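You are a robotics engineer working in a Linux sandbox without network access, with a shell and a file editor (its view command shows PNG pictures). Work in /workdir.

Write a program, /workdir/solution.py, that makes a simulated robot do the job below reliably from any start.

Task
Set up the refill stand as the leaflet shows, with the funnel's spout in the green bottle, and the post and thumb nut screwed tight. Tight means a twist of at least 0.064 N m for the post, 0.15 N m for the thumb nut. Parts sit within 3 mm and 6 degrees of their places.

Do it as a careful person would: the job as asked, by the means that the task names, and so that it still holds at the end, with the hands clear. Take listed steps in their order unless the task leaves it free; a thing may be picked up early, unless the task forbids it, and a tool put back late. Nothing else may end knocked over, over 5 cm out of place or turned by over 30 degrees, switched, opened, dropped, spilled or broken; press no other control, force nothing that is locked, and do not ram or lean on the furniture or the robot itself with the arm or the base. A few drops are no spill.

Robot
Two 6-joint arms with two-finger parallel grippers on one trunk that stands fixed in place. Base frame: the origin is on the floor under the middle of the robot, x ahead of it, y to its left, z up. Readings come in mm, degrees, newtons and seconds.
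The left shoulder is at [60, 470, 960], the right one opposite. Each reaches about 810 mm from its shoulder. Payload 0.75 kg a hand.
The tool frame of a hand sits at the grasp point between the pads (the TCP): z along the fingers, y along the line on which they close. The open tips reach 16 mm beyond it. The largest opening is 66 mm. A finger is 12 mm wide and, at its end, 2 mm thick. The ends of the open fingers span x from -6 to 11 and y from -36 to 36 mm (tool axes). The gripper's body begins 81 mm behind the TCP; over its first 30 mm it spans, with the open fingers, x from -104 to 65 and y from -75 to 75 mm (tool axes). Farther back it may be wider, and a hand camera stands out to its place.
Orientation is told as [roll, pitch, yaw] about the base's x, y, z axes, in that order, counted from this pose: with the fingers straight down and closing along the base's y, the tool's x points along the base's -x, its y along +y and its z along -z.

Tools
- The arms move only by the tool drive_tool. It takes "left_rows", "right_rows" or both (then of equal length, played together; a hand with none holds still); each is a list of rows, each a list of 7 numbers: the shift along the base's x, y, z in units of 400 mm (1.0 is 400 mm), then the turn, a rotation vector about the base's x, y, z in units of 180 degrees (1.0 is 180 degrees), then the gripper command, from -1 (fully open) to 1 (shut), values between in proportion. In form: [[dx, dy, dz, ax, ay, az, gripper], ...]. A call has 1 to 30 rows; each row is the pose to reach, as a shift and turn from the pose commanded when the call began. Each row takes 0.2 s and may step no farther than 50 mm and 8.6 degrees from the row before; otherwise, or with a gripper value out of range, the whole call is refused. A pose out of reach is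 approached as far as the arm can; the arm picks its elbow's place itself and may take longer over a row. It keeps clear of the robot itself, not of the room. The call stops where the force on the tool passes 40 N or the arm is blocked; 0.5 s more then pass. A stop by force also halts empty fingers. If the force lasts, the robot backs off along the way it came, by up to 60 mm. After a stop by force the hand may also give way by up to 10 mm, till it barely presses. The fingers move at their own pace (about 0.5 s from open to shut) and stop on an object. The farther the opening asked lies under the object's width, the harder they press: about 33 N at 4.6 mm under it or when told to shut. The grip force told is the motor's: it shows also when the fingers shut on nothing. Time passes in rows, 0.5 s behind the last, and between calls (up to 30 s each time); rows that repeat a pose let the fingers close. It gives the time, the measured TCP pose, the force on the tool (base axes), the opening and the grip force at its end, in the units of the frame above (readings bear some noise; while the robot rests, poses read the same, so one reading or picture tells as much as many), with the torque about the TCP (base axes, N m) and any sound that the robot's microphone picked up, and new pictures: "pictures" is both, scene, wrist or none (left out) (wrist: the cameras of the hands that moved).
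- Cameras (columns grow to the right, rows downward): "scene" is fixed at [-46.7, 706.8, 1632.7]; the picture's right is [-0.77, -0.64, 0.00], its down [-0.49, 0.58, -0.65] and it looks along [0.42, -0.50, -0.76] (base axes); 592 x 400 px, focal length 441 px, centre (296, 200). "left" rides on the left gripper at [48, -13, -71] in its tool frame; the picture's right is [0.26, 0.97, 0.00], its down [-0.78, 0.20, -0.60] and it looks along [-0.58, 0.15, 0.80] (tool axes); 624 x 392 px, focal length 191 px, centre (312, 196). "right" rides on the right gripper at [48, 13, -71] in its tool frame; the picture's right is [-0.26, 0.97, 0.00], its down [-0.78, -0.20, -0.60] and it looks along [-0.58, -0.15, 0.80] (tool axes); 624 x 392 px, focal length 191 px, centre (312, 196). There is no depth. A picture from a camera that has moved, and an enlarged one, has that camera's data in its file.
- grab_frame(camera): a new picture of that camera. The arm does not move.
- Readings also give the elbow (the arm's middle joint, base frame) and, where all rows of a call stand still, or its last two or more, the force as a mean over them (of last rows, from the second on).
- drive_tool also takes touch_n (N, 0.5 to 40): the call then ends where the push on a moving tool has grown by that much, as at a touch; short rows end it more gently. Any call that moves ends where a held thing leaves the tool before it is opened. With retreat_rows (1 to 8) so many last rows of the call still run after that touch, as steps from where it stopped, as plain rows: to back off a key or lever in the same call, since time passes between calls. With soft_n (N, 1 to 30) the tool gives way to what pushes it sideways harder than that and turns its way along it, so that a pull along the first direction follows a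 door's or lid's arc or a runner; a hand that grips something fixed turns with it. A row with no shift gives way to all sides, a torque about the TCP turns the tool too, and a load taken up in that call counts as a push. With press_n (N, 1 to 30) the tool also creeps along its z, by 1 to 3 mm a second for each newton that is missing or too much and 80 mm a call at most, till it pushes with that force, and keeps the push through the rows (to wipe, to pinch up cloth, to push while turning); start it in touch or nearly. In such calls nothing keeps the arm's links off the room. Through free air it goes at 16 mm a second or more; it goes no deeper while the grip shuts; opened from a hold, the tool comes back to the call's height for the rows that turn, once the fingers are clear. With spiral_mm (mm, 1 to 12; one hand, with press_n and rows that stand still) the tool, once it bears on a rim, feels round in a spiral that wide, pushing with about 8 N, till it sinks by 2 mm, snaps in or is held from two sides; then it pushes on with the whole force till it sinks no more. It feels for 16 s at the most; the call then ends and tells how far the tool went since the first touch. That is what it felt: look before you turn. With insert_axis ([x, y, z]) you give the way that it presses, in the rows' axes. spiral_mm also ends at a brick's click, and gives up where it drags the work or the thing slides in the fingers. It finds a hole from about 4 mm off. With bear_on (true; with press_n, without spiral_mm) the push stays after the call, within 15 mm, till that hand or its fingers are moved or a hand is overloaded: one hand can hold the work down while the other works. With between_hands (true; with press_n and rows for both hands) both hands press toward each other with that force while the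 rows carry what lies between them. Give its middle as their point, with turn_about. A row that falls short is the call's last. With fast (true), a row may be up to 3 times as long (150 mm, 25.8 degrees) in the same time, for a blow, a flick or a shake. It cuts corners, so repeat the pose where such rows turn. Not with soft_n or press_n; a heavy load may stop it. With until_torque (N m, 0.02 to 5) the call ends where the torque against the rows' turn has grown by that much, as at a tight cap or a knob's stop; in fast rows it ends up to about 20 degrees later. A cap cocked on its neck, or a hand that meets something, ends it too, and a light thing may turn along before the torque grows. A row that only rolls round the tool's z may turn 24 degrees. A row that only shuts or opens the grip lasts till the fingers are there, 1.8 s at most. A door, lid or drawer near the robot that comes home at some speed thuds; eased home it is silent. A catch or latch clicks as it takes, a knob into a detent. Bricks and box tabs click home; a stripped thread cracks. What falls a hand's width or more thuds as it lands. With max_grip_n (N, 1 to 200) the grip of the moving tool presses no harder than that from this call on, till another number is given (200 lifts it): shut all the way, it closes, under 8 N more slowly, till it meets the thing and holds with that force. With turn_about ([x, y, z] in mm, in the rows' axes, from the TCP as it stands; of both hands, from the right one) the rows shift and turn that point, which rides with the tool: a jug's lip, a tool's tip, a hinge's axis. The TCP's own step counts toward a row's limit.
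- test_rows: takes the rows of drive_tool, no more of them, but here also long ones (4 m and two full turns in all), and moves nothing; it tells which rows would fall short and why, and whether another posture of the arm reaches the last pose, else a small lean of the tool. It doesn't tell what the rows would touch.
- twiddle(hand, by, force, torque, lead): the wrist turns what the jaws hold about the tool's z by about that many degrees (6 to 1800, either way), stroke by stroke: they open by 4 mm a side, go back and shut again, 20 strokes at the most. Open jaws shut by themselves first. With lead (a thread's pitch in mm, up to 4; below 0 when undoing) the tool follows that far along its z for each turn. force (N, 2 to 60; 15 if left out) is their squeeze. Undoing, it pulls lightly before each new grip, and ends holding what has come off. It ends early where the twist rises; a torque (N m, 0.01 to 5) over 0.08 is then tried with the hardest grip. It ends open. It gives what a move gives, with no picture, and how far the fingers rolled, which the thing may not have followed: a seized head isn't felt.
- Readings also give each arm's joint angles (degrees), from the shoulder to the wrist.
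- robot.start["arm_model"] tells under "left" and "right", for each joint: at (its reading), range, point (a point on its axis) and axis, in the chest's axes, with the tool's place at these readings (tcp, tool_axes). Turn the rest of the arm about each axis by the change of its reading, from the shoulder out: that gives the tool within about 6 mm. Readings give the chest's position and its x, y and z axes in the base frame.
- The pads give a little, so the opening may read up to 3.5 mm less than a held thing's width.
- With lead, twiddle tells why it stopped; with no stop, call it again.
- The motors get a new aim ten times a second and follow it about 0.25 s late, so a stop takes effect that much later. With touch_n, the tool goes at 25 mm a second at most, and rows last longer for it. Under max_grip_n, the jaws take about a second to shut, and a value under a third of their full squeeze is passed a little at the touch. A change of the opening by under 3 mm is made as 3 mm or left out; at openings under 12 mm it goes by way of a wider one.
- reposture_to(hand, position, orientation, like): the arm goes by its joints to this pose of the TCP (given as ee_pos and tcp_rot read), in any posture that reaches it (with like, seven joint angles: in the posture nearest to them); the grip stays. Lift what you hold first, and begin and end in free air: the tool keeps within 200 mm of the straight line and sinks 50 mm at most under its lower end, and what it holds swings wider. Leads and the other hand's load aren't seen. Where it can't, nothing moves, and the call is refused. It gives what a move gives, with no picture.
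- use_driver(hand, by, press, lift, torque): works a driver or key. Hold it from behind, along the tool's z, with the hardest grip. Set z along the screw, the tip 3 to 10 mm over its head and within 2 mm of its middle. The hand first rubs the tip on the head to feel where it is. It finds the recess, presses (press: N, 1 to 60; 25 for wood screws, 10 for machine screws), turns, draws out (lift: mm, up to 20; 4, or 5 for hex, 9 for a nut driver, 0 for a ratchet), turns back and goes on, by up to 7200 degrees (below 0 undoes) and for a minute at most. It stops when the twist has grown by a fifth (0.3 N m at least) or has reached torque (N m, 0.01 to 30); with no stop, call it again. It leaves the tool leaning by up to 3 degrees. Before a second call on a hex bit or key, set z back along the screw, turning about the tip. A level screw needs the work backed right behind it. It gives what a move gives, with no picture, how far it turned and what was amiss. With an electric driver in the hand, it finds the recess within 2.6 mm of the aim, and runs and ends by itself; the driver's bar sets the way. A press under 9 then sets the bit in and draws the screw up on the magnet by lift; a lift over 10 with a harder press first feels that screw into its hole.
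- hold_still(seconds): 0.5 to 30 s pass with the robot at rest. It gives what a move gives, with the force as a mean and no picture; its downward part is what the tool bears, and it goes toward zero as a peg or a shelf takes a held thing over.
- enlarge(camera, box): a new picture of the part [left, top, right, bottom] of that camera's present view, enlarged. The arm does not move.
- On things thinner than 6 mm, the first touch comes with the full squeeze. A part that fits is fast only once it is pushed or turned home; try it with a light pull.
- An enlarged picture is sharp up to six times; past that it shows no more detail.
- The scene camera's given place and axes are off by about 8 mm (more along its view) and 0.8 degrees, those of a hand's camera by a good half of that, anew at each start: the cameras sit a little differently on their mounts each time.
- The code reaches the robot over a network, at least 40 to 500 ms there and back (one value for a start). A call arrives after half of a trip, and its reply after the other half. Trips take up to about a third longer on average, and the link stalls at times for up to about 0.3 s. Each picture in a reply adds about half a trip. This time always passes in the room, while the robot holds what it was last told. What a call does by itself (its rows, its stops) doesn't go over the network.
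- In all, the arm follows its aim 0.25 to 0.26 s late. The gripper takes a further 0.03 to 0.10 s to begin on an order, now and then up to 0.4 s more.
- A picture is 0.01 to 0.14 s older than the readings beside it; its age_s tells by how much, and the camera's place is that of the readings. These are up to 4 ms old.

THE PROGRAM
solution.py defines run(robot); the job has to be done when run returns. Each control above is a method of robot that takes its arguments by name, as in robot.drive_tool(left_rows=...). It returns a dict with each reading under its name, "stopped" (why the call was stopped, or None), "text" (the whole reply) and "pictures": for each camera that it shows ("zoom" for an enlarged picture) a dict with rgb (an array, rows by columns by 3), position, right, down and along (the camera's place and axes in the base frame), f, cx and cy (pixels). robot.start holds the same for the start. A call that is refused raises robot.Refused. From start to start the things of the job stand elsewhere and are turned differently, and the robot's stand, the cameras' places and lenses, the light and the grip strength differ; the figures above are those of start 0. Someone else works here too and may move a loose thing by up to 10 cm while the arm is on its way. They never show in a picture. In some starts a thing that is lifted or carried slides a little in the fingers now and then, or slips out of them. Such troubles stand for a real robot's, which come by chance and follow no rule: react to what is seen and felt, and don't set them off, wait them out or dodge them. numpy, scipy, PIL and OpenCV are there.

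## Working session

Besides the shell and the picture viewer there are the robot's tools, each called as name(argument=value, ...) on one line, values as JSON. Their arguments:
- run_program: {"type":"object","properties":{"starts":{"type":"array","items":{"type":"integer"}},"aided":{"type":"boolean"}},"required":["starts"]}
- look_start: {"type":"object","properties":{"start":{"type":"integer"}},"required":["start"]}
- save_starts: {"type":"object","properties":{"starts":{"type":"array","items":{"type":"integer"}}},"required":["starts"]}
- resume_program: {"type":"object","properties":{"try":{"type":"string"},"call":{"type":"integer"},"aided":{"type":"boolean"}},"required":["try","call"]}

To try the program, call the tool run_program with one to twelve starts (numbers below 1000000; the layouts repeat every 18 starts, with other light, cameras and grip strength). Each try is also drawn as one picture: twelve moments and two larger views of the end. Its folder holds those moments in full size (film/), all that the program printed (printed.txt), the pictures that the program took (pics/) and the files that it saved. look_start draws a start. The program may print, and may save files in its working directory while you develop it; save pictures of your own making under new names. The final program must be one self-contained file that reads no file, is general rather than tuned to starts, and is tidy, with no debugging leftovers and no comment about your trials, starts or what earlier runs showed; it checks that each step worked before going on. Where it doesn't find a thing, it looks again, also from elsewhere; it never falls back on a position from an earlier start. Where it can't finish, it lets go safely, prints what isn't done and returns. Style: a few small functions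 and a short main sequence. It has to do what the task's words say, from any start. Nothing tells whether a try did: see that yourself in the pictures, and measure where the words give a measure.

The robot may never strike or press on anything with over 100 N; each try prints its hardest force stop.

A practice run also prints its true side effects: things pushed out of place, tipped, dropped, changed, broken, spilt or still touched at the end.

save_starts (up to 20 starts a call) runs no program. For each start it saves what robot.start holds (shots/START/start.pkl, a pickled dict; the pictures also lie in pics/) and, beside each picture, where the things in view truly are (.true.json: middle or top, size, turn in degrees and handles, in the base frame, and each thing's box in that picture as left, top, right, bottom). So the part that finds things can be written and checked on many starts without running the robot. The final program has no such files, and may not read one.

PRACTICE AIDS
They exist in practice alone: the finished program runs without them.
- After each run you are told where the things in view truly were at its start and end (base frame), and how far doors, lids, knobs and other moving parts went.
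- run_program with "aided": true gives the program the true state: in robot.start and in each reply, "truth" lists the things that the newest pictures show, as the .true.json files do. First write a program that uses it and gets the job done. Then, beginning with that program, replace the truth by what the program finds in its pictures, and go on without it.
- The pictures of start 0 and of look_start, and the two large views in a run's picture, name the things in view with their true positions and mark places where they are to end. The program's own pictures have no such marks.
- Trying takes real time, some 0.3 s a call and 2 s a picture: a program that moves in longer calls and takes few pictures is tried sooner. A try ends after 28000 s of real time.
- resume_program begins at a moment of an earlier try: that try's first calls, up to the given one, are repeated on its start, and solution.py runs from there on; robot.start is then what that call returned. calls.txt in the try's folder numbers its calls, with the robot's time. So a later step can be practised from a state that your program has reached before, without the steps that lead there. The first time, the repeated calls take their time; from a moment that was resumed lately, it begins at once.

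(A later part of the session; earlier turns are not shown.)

```bash
cd /workdir; cat src/c_vision.py src/d_belief.py
```

```text
# ---------------------------------------------------------------- edges in pictures

def lathe_edges(profile, eye, step):
    run = np.diff(profile, axis=0)
    length = norm(run, axis=1)
    normal = run[:, ::-1] * [1, -1] / length[:, None]
    away, toward = np.hypot(eye[0], eye[1]) + 1e-6, np.arctan2(eye[1], eye[0])
    out = []
    for k, (r, z) in enumerate(profile):
        a = np.linspace(0, 2 * np.pi, max(10, int(2 * np.pi * r / step)) * (r > 0), endpoint=False)
        sides = normal[max(k - 1, 0):k + 1]
        facing = np.outer(away * np.cos(a - toward) - r, sides[:, 0]) + (eye[2] - z) * sides[:, 1] > 0
        outline = facing[:, 0] != facing[:, -1]
        keep = outline | (facing.all(1) & (sides[0] @ sides[-1] < 0.9))
        c, s, (wide, high) = np.cos(a[keep]), np.sin(a[keep]), sides.mean(0) * 0.2
        out.append(np.c_[r * c, r * s, z + 0 * c, -s, c, 0 * c, wide * c, wide * s, high + 0 * c, outline[keep]])
    for k, (nr, nz) in enumerate(normal):
        c = (nr * profile[k, 0] + nz * (profile[k, 1] - eye[2])) / (nr * away) if nr > 0.05 else 2
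        if abs(c) < 1:
            n = int(length[k] / step) + 1
            r, z = (profile[k] + np.outer((np.arange(n) + 0.5) / n, run[k])).T
            for a in toward + np.arccos(c) * np.array([-1, 1]):
                radial = np.array([np.cos(a), np.sin(a), 0])
                rest = np.r_[(radial * run[k, 0] + UP * run[k, 1]) / length[k], (radial * nr + UP * nz) * 0.2, 1]
                out.append(np.c_[np.outer(r, radial) + np.outer(z, UP), np.tile(rest, (n, 1))])
    return np.vstack(out)


def box_edges(corners, bevel, eye, step):
    out = [np.zeros((0, 10))]
    for along, a, b in itertools.product(range(3), (0, 1), (0, 1)):
        i, j = (along + 1) % 3, (along + 2) % 3
        p, sign, bulge = np.zeros((3, 3))
        sign[i], sign[j], p[i], p[j] = 2 * a - 1, 2 * b - 1, corners[a, i], corners[b, j]
        p -= sign * bevel
        sight = (eye - p) * sign
        if (sight[i] > 0) != (sight[j] > 0):
            lo, hi = corners[:, along] + [bevel + 1, -bevel - 1]
            n = int(abs(hi - lo) / step) + 1
            bulge[i], bulge[j] = abs(sight[j]), abs(sight[i])
            points = np.tile(p + sign * bulge * bevel / norm(bulge), (n, 1))
            points[:, along] = lo + (hi - lo) * (np.arange(n) + 0.5) / n
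            out.append(np.c_[points, np.tile(np.r_[np.eye(3)[along], sign * 0.8, 1], (n, 1))])
    return np.vstack(out)


def edges(name, eye, step):
    """A thing's edges as seen from eye. A row holds a point, its tangent, a hair outward and 1 for an outline."""
    return np.vstack([lathe_edges(b, eye - a, step) + np.r_[a, np.zeros(7)] if kind == 'lathe'
                      else box_edges(a, b, eye, step) for kind, a, b in SHAPES[name]])


def lathe_hit(profile, eye, rays):
    best = np.full(len(rays), np.inf)
    flat, cross = (rays[:, :2] ** 2).sum(1), rays[:, :2] @ eye[:2]
    near = np.nonzero(eye[:2] @ eye[:2] - cross ** 2 / flat < profile[:, 0].max() ** 2)[0]
    if len(near):
        flat, cross, dz = flat[near, None], cross[near, None], rays[near, 2:]
        (r0, z0), (widen, rise) = profile[:-1].T, np.diff(profile, axis=0).T
        rise = np.where(rise == 0, 0.01, rise)
        slope = widen / rise
        at = r0 + slope * (eye[2] - z0)
        A, B, C = flat - (slope * dz) ** 2, cross - at * slope * dz, eye[:2] @ eye[:2] - at ** 2
        root = B * B - A * C
        t = (-B + np.sqrt(np.abs(root)) * np.array([-1, 1])[:, None, None]) / A
        share = (eye[2] + t * dz - z0) / rise
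        t[(root < 0) | (share < 0) | (share > 1) | (t < 0)] = np.inf
        best[near] = t.min((0, 2))
    return best


def first_hit(name, T, eye, rays):
    """How far along each ray, in ray lengths, the thing at pose T is first met."""
    eye, rays = apply(inv(T), eye), rays @ T[:3, :3]
    rays, best = np.where(np.abs(rays) < 1e-9, 1e-9, rays), np.inf
    for kind, a, b in SHAPES[name]:
        if kind == 'box':
            core = a + np.array([[0.4], [-0.4]]) * b - [[0, 0, 0], [0, 0, 6 * (name == 'foot')]]
            t = (core[:, None] - eye) / rays
            enter, leave = t.min(0).max(1), t.max(0).min(1)
            best = np.minimum(best, np.where((enter < leave) & (enter > 0), enter, np.inf))
        else:
            best = np.minimum(best, lathe_hit(b, eye - a, rays))
    return best


def sample(image, uv):
    uv = uv.astype(np.float32)
    return cv2.remap(image, uv[..., 0], uv[..., 1], cv2.INTER_LINEAR, borderMode=cv2.BORDER_REPLICATE)


class Picture:
    """A hand camera's picture, with the motor angles at which it was taken."""

    def __init__(self, shot, side, motors):
        self.rgb, self.side, self.motors = shot['rgb'], side, motors
        self.soft = cv2.GaussianBlur(np.sqrt(self.rgb.astype(np.float32) + 6) * 16, (0, 0), 0.7)
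        self.f, self.centre = shot['f'], np.array([shot['cx'], shot['cy']]) - 0.5
        self.size = np.array(self.rgb.shape[1::-1])
        self.free, self.shares = np.ones(self.rgb.shape[:2], np.uint8), None

    def pixels(self, local):
        return self.centre + self.f * local[..., :2] / np.maximum(local[..., 2:], 1e-3)

    def shows(self, uv, margin=3):
        inside = ((uv > margin) & (uv < self.size - 1 - margin)).all(-1)
        at = np.clip(uv, 0, self.size - 1).round().astype(int)
        return inside & (self.free[at[..., 1], at[..., 0]] > 0)

    def mask_fingers(self, mount, gap):
        for side, hull in itertools.product((-1, 1), FINGER):
            uv = self.pixels(apply(inv(mount), (hull + [0, gap / 2, 0]) * [1, side, 1]))
            cv2.fillConvexPoly(self.free, cv2.convexHull(np.clip(uv, -2e4, 2e4).round().astype(np.int32)), 0)
        self.free = cv2.erode(self.free, np.ones((3, 3), np.uint8), iterations=2 + int(self.f / 300))
        return self

    def peaks(self, uv, normal, reach):
        """Where, within reach pixels across each edge point, the colour steps, and how clearly; a mesh counts little."""
        line = uv[:, None] + normal[:, None] * np.arange(-reach - 1, reach + 2)[:, None]
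        along = normal[:, None, ::-1] * [1, -1] * (2.5 if self.f > 330 else 1)
        colour = sum(sample(self.soft, line + k * along) for k in range(-2, 3)) / 5
        step = colour[:, 2:] - colour[:, :-2]
        grey = step.mean(2, keepdims=True)
        strength = np.sqrt(grey[..., 0] ** 2 + 2 * ((step - grey) ** 2).sum(2)) * self.shows(line[:, 1:-1], 1)
        a, b, c = strength[:, :-2], strength[:, 1:-1], strength[:, 2:]
        peak = (b > a) & (b >= c) & (a > 0) & (c > 0)
        offset = np.arange(1 - reach, reach) + 0.5 * (a - c) / np.minimum(a - 2 * b + c, -1e-6) * peak
        weight = peak * np.clip((b - 2.5) / 10, 0, 1) * (0.6 + 0.4 * np.minimum(b / 60, 1))
        crowd = cv2.boxFilter(weight, -1, (25, 1), normalize=False, borderType=cv2.BORDER_CONSTANT)
        return offset, weight / np.maximum(1, crowd / 2.7) ** 3


def visible_edges(pic, camera, name, world):
    """The edges of a thing that a picture should show, and their normals in it; world holds all poses."""
    T, eye = world[name], camera[:3, 3]
    e = edges(name, apply(inv(T), eye), max(0.6, 4 * norm(eye - apply(T, SKIN[name].mean(0))) / pic.f))
    local = inv(camera) @ T
    p = apply(local, e[:, :3])
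    e = e[(p[:, 2] > 15) & pic.shows(pic.pixels(p))]
    for other in world:
        if len(e):
            rays = apply(T, e[:, :3] + e[:, 6:9]) - eye
            e = e[first_hit(other, world[other], eye, rays) > 1 - 0.5 / norm(rays, axis=1)]
    d = pic.pixels(apply(local, e[:, :3] + 0.1 * e[:, 3:6])) - pic.pixels(apply(local, e[:, :3]))
    return e, d[:, ::-1] * [1, -1] / (norm(d, axis=1, keepdims=True) + 1e-9)


def finger_outline(pic, mount, gap):
    """Points on the fingers' outlines, their pixels and their outward normals there."""
    line = np.repeat([0, 1, 2], (30, 8, 20))
    share = np.r_[np.linspace(.06, .94, 30), np.linspace(.2, .8, 8), np.linspace(.08, .92, 20)][:, None]
    run = (FINGER_EDGES[:, 1] - FINGER_EDGES[:, 0])[line]
    outward = np.array([(-.3, -1, 0), (0, -.5, 1), (1, 1, 0)])[line]
    P, run, outward = (np.vstack([v * [1, -1, 1], v])
                       for v in (FINGER_EDGES[line, 0] + run * share + [0, gap / 2, 0], run, outward))
    uv, ahead, out = (pic.pixels(apply(inv(mount), P + d)) for d in (0, run / 100, outward))
    normal = (ahead - uv)[:, ::-1] * [1, -1]
    return P, uv, normal * (np.sign((normal * (out - uv)).sum(1)) / norm(normal, axis=1))[:, None]


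def find_mount(pics, gap, nominal):
    """The camera's true pose in the tool frame, from the open fingers, and the share of their outline found."""
    P, _, normal = finger_outline(pics[0], nominal, gap)
    shifts = np.mgrid[-12:13, -12:13, -12:13].reshape(3, -1).T
    uv, grey = pics[0].pixels(apply(inv(nominal), P - shifts[:, None])), pics[0].soft.mean(2)
    contrast = sample(grey, uv + 2 * normal) - sample(grey, uv - 2 * normal)
    d = np.r_[shifts[np.clip(contrast, -25, 25).sum(1).argmax()], 0., 0, 0]
    for width in (1., .6, .4, .3, .2, .2):
        seen = []
        for pic in pics:
            P, uv, normal = finger_outline(pic, nudge(nominal, d), gap)
            offset, w = pic.peaks(uv, normal, 20)
            w = w * np.exp(-0.5 * (offset / np.hypot(width * pic.f / 90, 0.7)) ** 2)
            ok, place = w.sum(1) > 0.2, (uv * normal).sum(1) + (w * offset).sum(1) / (w.sum(1) + 1e-9)
            seen.append((pic, P[ok], normal[ok], place[ok]))
        d = least_squares(lambda v: np.concatenate([v / [3, 3, 3, .3, .3, .3]] + [
            (pic.pixels(apply(inv(nudge(nominal, v)), P)) * n).sum(1) - at for pic, P, n, at in seen]),
            d, loss='soft_l1').x
    return nudge(nominal, d), len(seen[0][1]) / len(uv)


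# ---------------------------------------------------------------- where the things and the hands truly are

LIKE, SURE = 0.45, 0.62
WANDER = np.array([.6, .6, .6, .13, .13, .13])
ARM_SPREAD = np.r_[1.5, 1.5, 1.5, 3.5, 2, 4, .4, 1.5, 2.5, 2.5, 6, 6, 5, .4, .4, 1.5, WANDER]


def true_tool(side, motors, errors):
    """The tool's pose at these motor angles, and how it moves with the arm's errors.

    The errors are the joints' offsets, their sag, the base's shift and lean, the hand's length and a local rest."""
    load = jacobian(side, motors)[1]
    q = motors + errors[:6] + load * np.r_[0, errors[6:10], 0]
    J, T = jacobian(side, q)[0], forward(side, q)
    base = carry(np.eye(6)[:, :5], T[:3, 3] - SHOULDER[side])
    B = np.c_[J, (J * load)[:, 1:5], base, np.r_[T[:3, 2], 0, 0, 0], np.eye(6)]
    return nudge(T, B[:, 10:] @ errors[10:]), B


class Belief:
    """A Kalman filter over both arms' errors and the poses of all things; a thing may ride on a hand or a thing."""

    def __init__(self):
        spreads = {**{side: ARM_SPREAD for side in SHOULDER}, **{name: np.ones(6) for name in SHAPES}}
        ends = np.cumsum([len(s) for s in spreads.values()])
        self.slot = {name: np.arange(end - len(s), end) for (name, s), end in zip(spreads.items(), ends)}
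        self.x, self.P = np.zeros(ends[-1]), np.diag(np.concatenate(list(spreads.values())) ** 2)
        self.anchor, self.motors, self.mount, self.looked_at = {}, {}, {}, {}

    def __contains__(self, name):
        return name in SHOULDER or name in self.anchor and self.anchor[name][0] in (None, *SHOULDER, *self.anchor)

    def __getitem__(self, name):
        return self.locate(name)[0]

    def world(self):
        return {name: self[name] for name in self.anchor if name in self}

    def locate(self, name, motors=None):
        """The pose of a thing or a hand, and how it moves with the state."""
        J, k = np.zeros((6, len(self.x))), self.slot[name]
        if name in SHOULDER:
            T, J[:, k] = true_tool(name, self.motors[name] if motors is None else motors, self.x[k])
            return T, J
        if name not in self.anchor:
            raise Trouble('the %s is not found' % name, name)
        parent, local = self.anchor[name]
        base, J = self.locate(parent) if parent else (np.eye(4), J)
        T = base @ nudge(local, self.x[k])
        J = carry(J, T[:3, 3] - base[:3, 3])
        J[:, k] = np.kron(np.eye(2), base[:3, :3])
        return T, J

    def family(self, name):
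        """A thing and all that ride on it."""
        return [name] + [n for n, (parent, _) in self.anchor.items() if parent == name]

    def camera(self, pic):
        (T, J), mount = self.locate(pic.side, pic.motors), self.mount[pic.side]
        return T @ mount, carry(J, T[:3, :3] @ mount[:3, 3])

    def put(self, name, T, spread, parent=None):
        """Starts a thing anew at T; the spread is along and about its parent's axes."""
        k = self.slot[name]
        self.anchor[name] = parent, inv(self[parent]) @ T if parent else T
        self.x[k] = self.P[k] = self.P[:, k] = 0
        self.loosen(name, spread)

    def move(self, name, T):
        """Moves a thing, and what rides on it, without changing how sure its pose is."""
        parent, local = self.anchor[name]
        self.x[self.slot[name]] = between(local, inv(self[parent]) @ T if parent else T)

    def strays(self, name, spread):
        """The six ways in which a thing may stray by this spread; in a hand, it turns about the pads."""
        parent, local = self.anchor.get(name, (None, None))
        return carry(np.diag(spread), local[:3, 3] - 8 * UP if parent in SHOULDER else np.zeros(3))

    def loosen(self, name, spread):
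        k, ways = self.slot[name][-6:], self.strays(name, spread)
        self.P[np.ix_(k, k)] += ways @ ways.T

    def state(self):
        return self.x.copy(), self.P.copy(), dict(self.anchor)

    def restore(self, state):
        self.x, self.P, self.anchor = state[0].copy(), state[1].copy(), dict(state[2])

    def age(self, side):
        """Lets an arm's local error wander by as much as the arm has moved since its last look."""
        k, moved = self.slot[side][-6:], norm(self.motors[side] - self.looked_at.get(side, 0))
        kept = 0.97 * np.exp(-moved / 50)
        self.x[k] *= kept
        self.P[k] *= kept
        self.P[:, k] *= kept
        self.loosen(side, WANDER * np.sqrt(1 - kept ** 2))
        self.looked_at[side] = self.motors[side]

    def motors_for(self, side, T):
        """The motor angles that truly bring the tool to T."""
        errors, q = self.x[self.slot[side]], inverse(side, T)
        B = true_tool(side, q - errors[:6], errors)[1]
        q = inverse(side, nudge(T, -B[:, 10:] @ errors[10:])) - errors[:6]
        return q - jacobian(side, q)[1] * np.r_[0, errors[6:10], 0]


def middle(belief, name):
    return apply(belief[name], SKIN[name].mean(0))


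class Trace:
    """A thing's edges in one picture, with the colour steps near each."""

    def __init__(self, belief, pic, name, world, camera):
        self.pic, self.name = pic, name
        self.e, self.normal = visible_edges(pic, camera[0], name, world)
        if len(self.e):
            self.at, D, self.scale = self.project(belief.locate(name), camera)
            self.doubt = np.sqrt(((D @ belief.P) * D).sum(1).mean()) / self.scale

    def project(self, thing, camera):
        """How far along their normals the edges lie, how that moves with the state, and the pixels per mm."""
        (T, J), (C, Jc) = thing, camera
        P = apply(T, self.e[:, :3])
        local = apply(inv(C), P)
        z, self.uv = local[:, 2:], self.pic.pixels(local)
        d = self.pic.f / z * np.c_[self.normal, -(self.normal * local[:, :2]).sum(1) / z[:, 0]] @ C[:3, :3].T
        D = np.c_[d, np.radians(np.cross(P - T[:3, 3], d))] @ (J - carry(Jc, T[:3, 3] - C[:3, 3]))
        return (self.uv * self.normal).sum(1), D, self.pic.f / np.median(z)

    def gather(self, width):
        offset, self.weight = self.pic.peaks(self.uv, self.normal, int(min(2.5 * width * self.scale, 62)) + 12)
        self.place, self.width = self.at[:, None] + offset, width

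    def pull(self, belief, camera, narrowing):
        """The normal equations by which the colour steps pull on the state."""
        at, D, scale = self.project(belief.locate(self.name), camera)
        width, miss = max(0.2, self.width * narrowing) * scale, self.place - at[:, None]
        w = self.weight * np.exp(-0.5 * (miss / np.hypot(width, 0.7)) ** 2)
        total = w.sum(1) + 1e-9
        self.found = total / (total + 0.15)
        W = self.found * (0.5 + 0.5 * self.e[:, 9]) / (0.25 + 0.25 * width ** 2) / max(1, len(at) / 50)
        return D.T @ (D * W[:, None]), D.T @ (W * (w * miss).sum(1) / total)


def fit(belief, pics, names, widest=16):
    """Updates the belief till the things' edges lie on the pictures'; gives each one's share of outline found."""
    prior, info = belief.x.copy(), np.linalg.inv(belief.P)
    for stage in range(5):
        world, cameras = belief.world(), {p: belief.camera(p) for p in pics}
        traces = [t for t in (Trace(belief, p, n, world, cameras[p]) for p in pics for n in names) if len(t.e) > 5]
        for t in traces:
            t.gather(min(1.3 * t.doubt + 0.3, widest) / 3 ** stage)
        last = all(t.width < 0.5 for t in traces)
        for narrowing in np.geomspace(1, 0.33, 5):
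            H, g, cameras = info.copy(), info @ (prior - belief.x), {p: belief.camera(p) for p in pics}
            for t in traces:
                dH, dg = t.pull(belief, cameras[t.pic], narrowing)
                H, g = H + dH, g + dg
            belief.x += np.linalg.solve(H, g) * (1 if last else 1.3)
        if last:
            break
    belief.P = np.linalg.inv(H)
    found = {n: np.concatenate([t.found[t.e[:, 9] > 0] for t in traces if t.name == n] + [[]]) for n in names}
    return {n: f.mean() for n, f in found.items() if len(f) >= 15}


def observe(belief, pics, names, widest=16):
    """Like fit, but what does not look as it should is left out of the update."""
    before, names = belief.state(), [n for n in names if n in belief]
    scores = fit(belief, pics, names, widest)
    good = [n for n in scores if scores[n] > LIKE]
    if len(good) < len(scores):
        belief.restore(before)
        scores.update(fit(belief, pics, good, widest))
    return scores


def likeness(belief, scores, name, unseen=0):
    """How well a thing and those that ride on it look as they should."""
    shares = [scores[n] for n in belief.family(name) if n in scores]
    return (np.mean(shares) + shares[0]) / 2 if shares else unseen


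def search(belief, pics, name, spread):
    """Fits a thing from several starts round its believed pose. Gives the best score and state; changes nothing."""
    start, best, ways = belief.state(), (0, None), belief.strays(name, spread).T[np.greater(spread, 3)]
    for seed in [np.zeros(6), *ways, *-ways]:
        if best[0] < 0.72:
            belief.loosen(name, spread)
            belief.x[belief.slot[name]] += 1.3 * seed
            score = likeness(belief, fit(belief, pics, belief.family(name), 6), name)
            best = max(best, (score, belief.state()), key=lambda b: b[0])
            belief.restore(start)
    return best
```

```bash
cd /workdir; cat src/f_find.py src/g_push.py; cat tools/build.py devlog.py; ls runs/030_start71 | head -30
```

```text
# ---------------------------------------------------------------- finding the things

# Mean and spread of log(red / green), log(blue / green) and log(brightness).
TINTS = {'wood': (.37, -.85, 4.5, .055, .2, .3), 'board': (-.11, 0, 4.6, .03, .03, .25),
         'teal': (-.23, -.07, 4.5, .06, .04, .3), 'black': (.02, -.09, 3.5, .08, .08, .3),
         'grey': (0, -.08, 4.25, .04, .04, .22), 'white': (.03, -.14, 4.95, .04, .05, .3),
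         'glare': (0, -.03, 5.5, .05, .15, .12), 'red': (.74, -.19, 4.4, .2, .1, .45),
         'yellow': (.19, -.9, 4.8, .055, .35, .5), 'green': (-.45, -.67, 4.1, .15, .17, .4),
         'brass': (.29, -1.1, 3.85, .09, .25, .27), 'blue': (-.4, .35, 4.2, .12, .12, .5)}
LOOKS = {'post board': ['board'], 'funnel board': ['board'], 'leaflet': ['white', 'glare'], 'foot': ['teal'],
         'post': ['grey', 'white', 'glare', 'black'], 'sleeve': ['black'], 'cup': ['yellow'], 'bottle': ['green'],
         'ring arm': ['red'], 'thumb nut': ['yellow', 'glare', 'brass'], 'funnel': ['white', 'glare', 'grey'],
         'strainer': ['blue'], 'lid': ['grey']}
# The ways in which things rest, as they are laid out and, besides, after a fall.
RESTS = {'leaflet': [ry(29)], 'bottle': [ry(0), ry(90)], 'funnel': [ry(0), ry(71)], 'thumb nut': [ry(0), ry(22)]}
FALLEN = {'post': [ry(90)], 'sleeve': [ry(90)], 'cup': [ry(90), ry(180)], 'thumb nut': [ry(90)], 'funnel': [ry(180)],
          'strainer': [ry(90), ry(180)], 'lid': [ry(138.5), ry(180)],
          'ring arm': [ry(pitch) @ turn([roll, 0, 0]) for pitch, roll in ((-6.6, 90), (-6.6, -90), (12.9, 180))]}
YAWS = {'leaflet': range(-30, 31, 3), 'foot': range(0, 360, 6), 'ring arm': range(0, 360, 8),
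        **{board: range(-120, -59, 4) for board in BOARDS}}
REGIONS = {'post board': ((240, 560), (-450, -150)), 'funnel board': ((240, 560), (0, 350)),
           'leaflet': ((500, 800), (-150, 400))}
WORKTOP = (190, 680), (-600, 460)


def floor_at(belief, places):
    """The height of the table, a board or the foot under each place."""
    height = np.full(np.shape(places)[:-1], TABLE)
    for slab in filter(belief.__contains__, (*BOARDS, 'foot')):
        corner = SHAPES[slab][0][1][1]
        height[(np.abs(apply(inv(belief[slab]), places)) < corner)[..., :2].all(-1)] = TABLE + corner[2]
    return height


def grid(x, y, step):
    return np.mgrid[x[0]:x[1] + 0.1:step, y[0]:y[1] + 0.1:step, 0:1].reshape(3, -1).T


def read(pic, camera, image, points, unseen=0):
    """An image's values where the picture shows these points."""
    uv = pic.pixels(apply(inv(camera), points)).reshape(-1, 2)
    values, shown = np.full((len(uv),) + image.shape[2:], unseen, np.float32), np.nonzero(pic.shows(uv))[0]
    for k in range(0, len(shown), 30000):
        values[shown[k:k + 30000]] = sample(image, uv[None, shown[k:k + 30000]])[0]
    return values.reshape(points.shape[:-1] + image.shape[2:])


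def tint_shares(pic, camera):
    """How likely each pixel is to have each tint. The table and the boards tell the camera's colour cast."""
    r, g, b = np.log(cv2.GaussianBlur(pic.rgb.astype(np.float32), (0, 0), 0.9) + 8).transpose(2, 0, 1)
    x, tints = np.dstack([r - g, b - g, (r + g + b) / 3]), np.array(list(TINTS.values()), np.float32)
    top = read(pic, camera, x, grid((250, 500), (-450, 350), 6) + TABLE * UP)
    for width in (2, 1.5, 1):
        miss = top[:, None] - tints[:2, :3]
        w = np.exp(-0.5 * ((miss / tints[:2, 3:] / width) ** 2).sum(2))[..., None] / tints[:2, 3:] ** 2
        cast = (w * miss).sum((0, 1)) / (w.sum((0, 1)) + 10 / tints[1, 3:] ** 2)
        x, top = x - cast, top - cast
    like = np.array([np.exp(-0.5 * (((x - t[:3]) / t[3:]) ** 2).sum(2)) for t in tints])
    return dict(zip(TINTS, like / (like.sum(0) + 0.02)))


class Clues:
    """What a wide picture tells of one thing: where its colour is, and where edges are."""

    def __init__(self, belief, pic, name):
        self.belief, self.pic, self.name, self.camera = belief, pic, name, belief.camera(pic)[0]
        pic.shares = pic.shares or tint_shares(pic, self.camera)
        size = np.ptp(SKIN[name], axis=0).max()
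        self.step, blur = 3 + size / 35, 1 + size / 140
        self.blinds = {n: T for n, T in belief.world().items() if n != 'leaflet' and name in GRIPS}
        self.colour = sum(pic.shares[t] for t in LOOKS[name])
        self.blob = self.colour * (1 - 0.7 * cv2.blur(self.colour, (int(size * 2),) * 2))
        soft = cv2.GaussianBlur(pic.soft, (0, 0), blur)
        gv, gu = np.gradient(3 * soft - 2 * soft.mean(2, keepdims=True), axis=(0, 1))
        doubled = np.dstack([(gu * gu - gv * gv).mean(2), 2 * (gu * gv).mean(2)])
        strength = norm(doubled, axis=2, keepdims=True) + 1e-6
        self.edges = doubled / strength * np.minimum(np.sqrt(strength) * blur / 7, 1)

    def at(self, image, points, unseen=0):
        return read(self.pic, self.camera, image, points, unseen)

    def places(self, rest):
        """Where, over the table and before the leaflet, the thing's middle may be."""
        places, eye, shares = grid(*REGIONS.get(self.name, WORKTOP), self.step), self.camera[:3, 3], self.pic.shares
        height = SKIN[self.name] @ rest[2]
        places[:, 2] = TABLE
        if self.name not in REGIONS:
            places[:, 2] = floor_at(self.belief, places)
            top = cv2.blur(shares['wood'] + shares['board'] + shares['teal'], (61, 61))
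            places = places[self.at(top, places, 1) > 0.2] + UP * (height.mean() - height.min())
            places = places[self.at(cv2.dilate(self.blob, np.ones((11, 11))), places) > 0.25]
            if 'leaflet' in self.belief:
                return places[first_hit('leaflet', self.belief['leaflet'], eye, places - eye) > 1.03]
            return places
        return places + UP * (height.mean() - height.min())

    def guesses(self, rests):
        """Poses in which the thing would cover most of its colour."""
        middle, out = SKIN[self.name].mean(0), []
        body, sign = SKIN[self.name][np.linspace(0, len(SKIN[self.name]) - 1, 50).astype(int)], np.ones(50)
        if self.name == 'leaflet':
            body = np.array(list(itertools.product([0], np.linspace(-228, 228, 16), (-18, 14, 50))))
            sign = np.where((np.abs(body[:, 1]) < 210) & (body[:, 2] > 0), 1., -1.)
        for rest in rests:
            places, found = self.places(rest), []
            yaws = YAWS.get(self.name, range(0, 360, 12) if abs(rest[2, 2]) < 0.99 else [0])
            for R in (rz(yaw) @ rest for yaw in yaws if len(places)):
                cover = self.at(self.blob, places[:, None] + (body - middle) @ R.T, 0.15) @ sign
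                for _ in range(2 if len(yaws) > 1 else 10):
                    k = cover.argmax()
                    found.append((cover[k], pose(places[k] - R @ middle, R)))
                    cover[norm(places - places[k], axis=1) < 25] = 0
            out += [T for cover, T in sorted(found, key=lambda f: -f[0])[:40] if cover > 0.5 * max(f[0] for f in found)]
        return out

    def support(self, T, shifts):
        """The sum of how well edges and colour bear out the thing's edges, for each shift of T; and their weight."""
        e, normal = visible_edges(self.pic, self.camera, self.name, {**self.blinds, self.name: T})
        weight, outline = 0.4 + 0.6 * e[:, 9], e[e[:, 9] > 0]
        doubled = np.c_[normal[:, 0] ** 2 - normal[:, 1] ** 2, 2 * normal.prod(1)] * weight[:, None]
        hair = outline[:, 6:9] / norm(outline[:, 6:9], axis=1, keepdims=True) * self.step / 1.5
        inside, outside = (self.at(self.colour, apply(T, outline[:, :3] + d) + shifts) for d in (-hair, hair))
        along = (self.at(self.edges, apply(T, e[:, :3]) + shifts) * doubled).sum((1, 2))
        return 0.6 * along + 0.4 * (inside * (1 - 0.6 * outside)).mean(1) * weight.sum() if len(outline) else 0 * along, weight.sum()

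    def inner_colour(self, T):
        """How much of the thing's colour there is at each point just inside its outline."""
        e = visible_edges(self.pic, self.camera, self.name, {**self.blinds, self.name: T})[0]
        e = e[e[:, 9] > 0]
        return self.at(self.colour, apply(T, e[:, :3] - e[:, 6:9] / norm(e[:, 6:9], axis=1, keepdims=True) * self.step / 1.5))


def clues(belief, pics, name):
    return [Clues(belief, pic, name) for pic in pics]


def rank(views, guesses, reach=3):
    """The guessed poses, each shifted by a few steps to where it fits best, with their scores; the likeliest first."""
    span = -reach * views[0].step, reach * views[0].step
    shifts, tried, ranked = grid(span, span, views[0].step / 2)[:, None], [], []
    for T in guesses:
        if all(np.abs(between(T, G) / [8, 8, 8, 1, 1, 1]).max() > 1 for G in tried):
            tried.append(T)
            votes = [view.support(T, shifts) for view in views]
            score = sum(v[0] for v in votes) / (sum(v[1] for v in votes) + 10)
            ranked.append((score.max(), shift(T, shifts[score.argmax(), 0])))
    return sorted(ranked, key=lambda r: -r[0])


def tie(belief, pics, name):
    """Brings the errors of the arm that took the pictures roughly into line with a thing that the other arm found."""
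    (T, J), (C, Jc) = belief.locate(name), belief.camera(pics[0])
    score, seen = rank(clues(belief, pics, name), [T], 7)[0]
    D = (J - carry(Jc, T[:3, 3] - C[:3, 3]))[:2]
    note('tie', score, (seen - T)[:2, 3])
    belief.x += belief.P @ D.T @ np.linalg.solve(D @ belief.P @ D.T, (seen - T)[:2, 3]) * (score > 0.33)
    observe(belief, pics, [name], 5)


def rest_spread(belief, name, T):
    """How far a thing may be off a guess: little in height and lean where it stands on a level floor."""
    skin = apply(T, SKIN[name])
    around = skin + 6 * (skin - skin.mean(0)) / norm(skin - skin.mean(0), axis=1, keepdims=True)
    if name in BOARDS or abs(T[2, 2]) > 0.99 and not np.ptp(floor_at(belief, around)):
        return [30, 30, 0.3, 0.3, 0.3, 8]
    return [30, 30, 3, 8, 8, 8]


def overlaps(belief, name):
    """Whether a part would take up the room of another thing, or lie within one."""
    world, around = {n: T for n, T in belief.world().items() if n != name}, [rz(a)[:, 0] for a in range(0, 360, 60)]
    others = np.vstack([apply(T, SKIN[n]) for n, T in world.items()])
    gaps = cKDTree(others[others[:, 2] > TABLE + BOARD + 3]).query(apply(belief[name], SKIN[name]))[0]
    return (gaps < 4.5).mean() > 0.3 or any(
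        first_hit(n, T, middle(belief, name), np.array(around)).max() < 60 for n, T in world.items())


def tinted(belief, views, name):
    """1 where a thing has its colour, less where it lacks it."""
    colour = np.concatenate([view.inner_colour(belief[name]) for view in views])
    return min(1, 0.6 + 2 * colour.sum() / max(1, len(colour)))


def find(belief, pics, name, hints=(), fallen=False):
    """Searches the pictures for a thing, round the hinted poses first, and puts it into the belief if it is found."""
    belief.anchor.pop(name, None)
    start, best, views = belief.state(), (0.5 + 0.05 * fallen, None), clues(belief, pics, name)
    for T in hints:
        belief.put(name, T, np.full(6, 0.5))
        share, state = search(belief, pics, name, [2, 2, 3.5, 7, 7, 3] if fallen else [1.5, 1.5, 2, 1.5, 1.5, 3])
        note('hint', name, share, tinted(belief, views, name))
        best = max(best, (share * tinted(belief, views, name), state), key=lambda b: b[0])
        belief.restore(start)
    rests, to_beat = RESTS.get(name, [ry(0)]) + FALLEN.get(name, []) * fallen, best[0] + 0.07 * bool(best[1])
    ranked = rank(views, [T for view in views for T in view.guesses(rests)]) if best[0] < SURE + 0.06 * fallen else []
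    for score, T in ranked[:4 + 4 * fallen]:
        if score > max(0.33, 0.85 * ranked[0][0]):
            belief.put(name, T, rest_spread(belief, name, T))
            share = likeness(belief, fit(belief, pics, belief.family(name), 3 + np.ptp(SKIN[name], axis=0).max() / 50), name)
            share *= min(1, 0.5 + score) * tinted(belief, views, name)
            if share > max(best[0], to_beat) and not (name in GRIPS and overlaps(belief, name)):
                best = share, belief.state()
            belief.restore(start)
    belief.restore(best[1] or start)
    note('find', name, np.array([r[0] for r in ranked[:4]]), round(best[0], 2))
    return best[0] * bool(best[1])


# ---------------------------------------------------------------- planning where the foot is pushed

# The pushes, each a place and a direction: against the foot's sides, then with its stud in the fingers.
FLANKS = ([[(x, 50 * s, 0), (0, -s, 0)] for x in (-66, -30, 0, 30, 66) for s in (-1, 1)]
          + [[(85 * s, y, 0), (-s, 0, 0)] for y in (-30, 0, 30) for s in (-1, 1)])
PUSHES = np.array(FLANKS + [[(STUD, 0, 0), rz(a)[:, 0]] for a in range(0, 360, 30)])
BY_STUD = np.arange(len(PUSHES)) >= len(FLANKS)
LENGTHS = np.array([12, 24, 36, 50, 65])
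GYRATION = 80.
STANDOFF = 9
SHUT_FINGERS = [(-2, 8.5), (-2, 2), [16]], [(-5.5, 10.5), (-6.4, 6.4), [6]]


def pushed(place, direction, length):
    """The foot's pose, in its own frame, after a finger has pushed a place on its side this far."""
    R = np.eye(3)
    for _ in range(4):
        R = rz(np.degrees(length / 4 * np.cross(R @ place, direction)[2] / (GYRATION ** 2 + place @ place))) @ R
    return pose(place + direction * length - R @ place, R)


PUSHED = np.array([[pushed(*side, length) for length in LENGTHS] for side in PUSHES])


def foot_gaps(feet, points):
    """How far the foot, in each of these poses, is from each of the points as seen from above."""
    local = (points[:, :2] - feet[..., None, :2, 3]) @ feet[..., :2, :2]
    out = np.abs(local) - SHAPES['foot'][0][1][1, :2]
    return norm(np.maximum(out, 0), axis=-1) + np.minimum(out.max(-1), 0)


def awkwardness(feet, margin=0):
    """How far the foot is from where the right hand can screw and the left hand can serve the recess and the ring."""
    stud, recess = (feet[..., :2, 3] + x * feet[..., :2, 0] for x in (STUD, RECESS))
    yaw = np.degrees(np.arctan2(feet[..., 1, 0], feet[..., 0, 0]))
    excess = [1.5 * (np.abs(wrap(yaw - 112)) - 75), norm(stud - SHOULDER['right'][:2], axis=-1) - 530,
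              norm(recess - SHOULDER['left'][:2], axis=-1) - 675, 245 - recess[..., 0]]
    return np.maximum(np.array(excess) + margin, 0).sum(0)


def shadow(belief, names):
    """Points that cover these things as seen from above."""
    points = np.vstack([apply(belief[n], SKIN[n]) for n in names if n in belief] + [np.full((1, 3), 1e4)])
    return np.unique((points * [1, 1, 0] / 6).round(), axis=0) * 6


def loose_parts(belief):
    return [name for name in GRIPS if name in belief and belief.anchor[name][0] is None]


def within_reach(foot):
    """For each push, whether a hand can make it: fingers that pull toward the shoulder can't lean away from it."""
    out = apply(foot, PUSHES[:, 0])[:, :2] - np.array([SHOULDER[side][:2] for side in SIDES])[:, None]
    outward = (out * (PUSHES[:, 1] @ foot[:2, :3].T)).sum(-1) / norm(out, axis=-1)
    limit = np.where(BY_STUD, 630, np.interp(outward, [-1, -0.4, 0, 0.7], [545, 560, 620, 660]))
    return (norm(out, axis=-1) < limit).any(0)


def marks(foot):
    """For each push, numbers that tell where on the table it starts and which way it goes."""
    return np.c_[apply(foot, PUSHES[:, 0]), 60 * PUSHES[:, 1] @ foot[:3, :3].T]


def push_series(belief, barred=()):
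    """A short series of pushes, each with its length, that gets the foot as near to a handy place as may be.

    Pushes like those whose marks are barred are left out."""
    foot, loose, boards = belief['foot'], shadow(belief, [*loose_parts(belief), 'leaflet']), shadow(belief, BOARDS)
    front = min(boards[:, 0].min() - 30, shadow(belief, ['foot'])[:, 0].min() - 12)
    walls = np.vstack([loose, boards, grid((front, front), (-400, 300), 12)])
    crowd = cKDTree(np.vstack([loose, apply(belief['post board'], BEYOND)])[:, :2])
    room = min(10, foot_gaps(foot, walls).min() - 1)
    built = len(belief.family('foot')) > 1
    beam, best = [(foot, [])], (2 * awkwardness(foot) + 60 * (awkwardness(foot) > 0), [])
    for depth in range(1, 11):
        options, cells = [], {}
        for T, series in beam if best[0] > 10 * depth else []:
            feet, finger = T @ PUSHED, apply(T, PUSHES[:, 0] - 14 * PUSHES[:, 1])[:, :2]
            gaps = foot_gaps(feet, walls[foot_gaps(T, walls) < 90]).min(-1, initial=99)
            usable = (crowd.query(finger)[0] > 16) & within_reach(T) & (finger[:, 0] > 205) & ~(BY_STUD & built)
            for mark in barred:
                usable &= norm(marks(T) - mark, axis=1) > 28
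            cost = 2 * awkwardness(feet, 10) + 60 * (awkwardness(feet) > 0) + 0.6 * np.maximum(0, 22 - gaps) + 10 * depth
            allowed = np.nonzero((np.minimum.accumulate(gaps, axis=1) > room) & usable[:, None])
            options += [(cost[k, n], feet[k, n], series + [(k, LENGTHS[n])]) for k, n in zip(*allowed)]
        for cost, T, series in sorted(options, key=lambda o: o[0]):
            if len(cells) < 30:
                cells.setdefault((*(T[:2, 3] // 18), bearing(T[:, 0]) // 7), (T, series))
                best = min(best, (cost, series))
        beam = list(cells.values())
    return best[1]


def push_poses(push, outward):
    """The tool's poses for a push, in the foot's frame, with their costs. Slanting fingers would ride over its edge."""
    place, direction = PUSHES[push]
    for lean, tilt, quarter in itertools.product((0, 8, 16, 25), (0, 12, -12, 25), range(4)):
        R = rz(outward) @ ry(-lean) @ rz(-outward) @ aim(bearing(direction) + 90 * quarter, tilt)
        end, shank = (np.array(list(itertools.product(*span))) @ R.T for span in SHUT_FINGERS)
        wedge = max(0, (shank @ direction).max() - (end @ direction).max())
        if BY_STUD[push] and quarter % 2 and not tilt:
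            yield lean / 4, pose(place + 22 * UP - R @ [3, 0, 14], R)
        elif not BY_STUD[push] and wedge < 2.3:
            tip = place - direction * (STANDOFF + (end @ direction).max() + wedge) - R[:, 2] * 16 * (1 - np.abs(direction))
            yield (lean + abs(tilt)) / 8 + 1.5 * wedge, pose([tip[0], tip[1], 5 - end[:, 2].min()], R)


def plan_push(belief, push, length):
    """The easiest pose of a hand, in the foot's frame, from which it makes a push; or None."""
    foot, best, gap = belief['foot'], Plan(np.inf), 26 * BY_STUD[push]
    now, later = Scene(belief, 'foot'), Scene(belief, *belief.family('foot'))
    for side in SIDES:
        for cost, start in push_poses(push, bearing(PUSHES[push, 0] - apply(inv(foot), SHOULDER[side]))):
            for scene, way in (now, 0), (later, (STANDOFF + length) / 2), (later, STANDOFF + length):
                if cost < best.cost:
                    cost += stance(belief, [side], scene, foot @ shift(start, way * PUSHES[push, 1]), 50, gap)[0] / 3
            best = min(best, Plan(cost, side, start, gap), key=lambda plan: plan.cost)
    return best if best.side else None
import sys,glob,base64,zlib
src=''.join(open(f).read() for f in sorted(glob.glob('/workdir/src/*.py'))).rstrip()+'\n'
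for f in sys.argv[1:]:
    if f.endswith('.pkl'): src+='\nBLOB=%r\n'%base64.b64encode(zlib.compress(open('/workdir/'+f,'rb').read()))
    else: src+='\n\n'+open('/workdir/'+f).read()
open('/workdir/solution.py','w').write(src)
import pickle, time as _time
np.set_printoptions(precision=2, suppress=True, linewidth=200)
_SH={'stand foot':'foot','spacer sleeve':'sleeve','ring arm':'ring arm','bottle cup':'cup','refill bottle':'bottle','funnel lid':'lid','thumb nut':'thumb nut','post board':'post board','funnel board':'funnel board','funnel':'funnel','post':'post','strainer':'strainer'}
_LOG=open('log.txt','w');_T0=_time.time();_NOW=[0.,0];_TRUTH={};_LOOKS=[]
def _fmt(w):
    if isinstance(w,dict): return '{'+' '.join('%s:%.2f'%(k.replace(' board','B').replace(' ',''),v) for k,v in w.items())+'}'
    if isinstance(w,(float,np.floating)): return '%.2f'%w
    return str(w)
def note(*words):
    print('[%d %.0fs %.0fr]'%(_NOW[1],_NOW[0],_time.time()-_T0),*map(_fmt,words),file=_LOG,flush=True)
_CAP=[2300]
class _Cap(BaseException): pass
class Spy:
    def __init__(self,robot): self.r=robot;self.start=robot.start;self.Refused=robot.Refused
    def __getattr__(self,n):
        f=getattr(self.r,n)
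        def g(**k):
            r=f(**k);_NOW[1]+=1;_NOW[0]=r.get('time',_NOW[0])
            for t in r.get('truth') or []:
                if t['name'] in _SH and 'size' in t: _TRUTH[_SH[t['name']]]=dict(t,at=_NOW[1])
            if r.get('stopped') and 'torque grew' not in r['stopped']: note('STOPPED',n,r['stopped'])
            for line in r['text'].split('\n'):
                if 'sound' in line or 'heard' in line: note('SOUND',line)
            if _NOW[1]>_CAP[0]: _CAP[0]=1e9;note('CAPPED');raise _Cap()
            return r
        return g
def _draw(pic,cam,world):
    im=pic.rgb.copy()
    for n in world:
        e,_=visible_edges(pic,cam,n,world)
        for uv,o in zip(pic.pixels(apply(inv(cam)@world[n],e[:,:3])),e[:,9]):
            cv2.circle(im,tuple((uv*16).round().astype(int).tolist()),9,(255,0,255) if o else (0,255,255),-1,cv2.LINE_AA,4)
    return im
_look=Arm.look
def _spylook(self,*spots,**k):
    before=self.belief.state()
    sc=_look(self,*spots,**k);n=_NOW[1]
    note('look',self.side,sc)
    cam=self.belief.camera(self.pics[0])[0]
    pickle.dump(dict(pics=[dict(rgb=cv2.imencode('.png',p.rgb,[16,1])[1],f=p.f,cx=p.centre[0]+.5,cy=p.centre[1]+.5) for p in self.pics],side=self.side,q=self.q,gap=self.gap,before=before,after=self.belief.state(),motors=dict(self.belief.motors),mount=self.belief.mount,truth=dict(_TRUTH)),open('look%04d.pkl'%n,'wb'))
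    return sc
Arm.look=_spylook
def compare(B,*names):
    for n in names or list(B.anchor):
        if n in _TRUTH and n in B:
            t=_TRUTH[n];T=B[n];mid=(SKIN[n].max(0)+SKIN[n].min(0))/2
            note('   ',n,'err',apply(T,mid)-t['centre'],'tilt %.1f/%s'%(angle(T[:3,2],UP),t['tilt']),'yaw %.1f/%s'%(bearing(T[:,0]),t['yaw']),t['centre'],'@',t['at'])
def status(a,*w):
    r=a.reply;note(*w,'tool',a.tool[:3,3],'gap',a.gap,'F',r[a.side+'_force'],'M',r[a.side+'_moment'],'grip',r[a.side+'_grasp_force'])
_views=Job.views
def _spyviews(self,side,which):
    pics=_views(self,side,which)
    pickle.dump(dict(pics=[dict(rgb=cv2.imencode('.png',p.rgb,[16,1])[1],f=p.f,cx=p.centre[0]+.5,cy=p.centre[1]+.5,q=p.motors) for p in pics],side=side,gap=self.arms[side].gap,state=self.belief.state(),motors=dict(self.belief.motors),mount=self.belief.mount,truth=dict(_TRUTH)),open('views%04d.pkl'%_NOW[1],'wb'))
    return pics
Job.views=_spyviews
def checkpoint(J,label):
    J.arms['left'].robot.hold_still(seconds=.5)
    st=dict(belief=J.belief.__dict__,arms={s:{k:v for k,v in a.__dict__.items() if k not in('robot','belief','pics','reply')} for s,a in J.arms.items()},job={k:v for k,v in J.__dict__.items() if k not in('belief','arms')},call=_NOW[1])
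    pickle.dump(st,open('state%04d.pkl'%_NOW[1],'wb'));note('CHECKPOINT',label,_NOW[1])
def revive(robot,blob):
    import base64,zlib
    st=pickle.loads(zlib.decompress(base64.b64decode(blob)));J=Job.__new__(Job);J.__dict__.update(st['job']);_NOW[1]=st['call']
    J.belief=Belief();J.belief.__dict__.update(st['belief']);J.arms={}
    for s,d in st['arms'].items():
        a=J.arms[s]=Arm.__new__(Arm);a.__dict__.update(d);a.robot=robot;a.belief=J.belief;a.reply=robot.start
    return J
def _spystep(verb):
    f=getattr(Job,verb)
    def g(self,name):
        f(self,name);self.done.add((verb,name))
        compare(self.belief,*({name:0,'foot':0} if verb not in('survey','inspect') else ()));checkpoint(self,verb+' '+name)
    setattr(Job,verb,g)
for _v in ('survey','position','mount','screw','inspect'): _spystep(_v)
_recover=Job.recover
def _spyrecover(self,lost,failures):
    self.pending=(lost,failures);checkpoint(self,'trouble');self.pending=None
    try: _recover(self,lost,failures)
    finally: compare(self.belief,*[n for n in self.belief.world() if n==lost or n in _TRUTH and norm(apply(self.belief[n],(SKIN[n].max(0)+SKIN[n].min(0))/2)-_TRUTH[n]['centre'])>12]or['foot'])
Job.recover=_spyrecover
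_run=run;_Job=Job
def run(robot):
    global Job
    robot=Spy(robot)
    if 'BLOB' in globals():
        J=revive(robot,BLOB)
        if 'experiment' in globals(): return experiment(J)
        Job=lambda r:J
        if getattr(J,'pending',None):
            with contextlib.suppress(Trouble): J.recover(*J.pending)
    _CAP[0]+=_NOW[1]
    try: _run(robot)
    except _Cap: print('capped')
    finally: note('END cpu',_time.process_time())
calls.txt
film
film.png
log.txt
look0057.pkl
look0064.pkl
look0082.pkl
look0086.pkl
look0091.pkl
look0104.pkl
look0110.pkl
look0115.pkl
look0133.pkl
look0138.pkl
look0144.pkl
look0155.pkl
look0160.pkl
look0166.pkl
look0185.pkl
look0192.pkl
look0198.pkl
look0205.pkl
look0209.pkl
look0213.pkl
look0227.pkl
look0233.pkl
look0238.pkl
look0243.pkl
look0251.pkl
look0260.pkl
```

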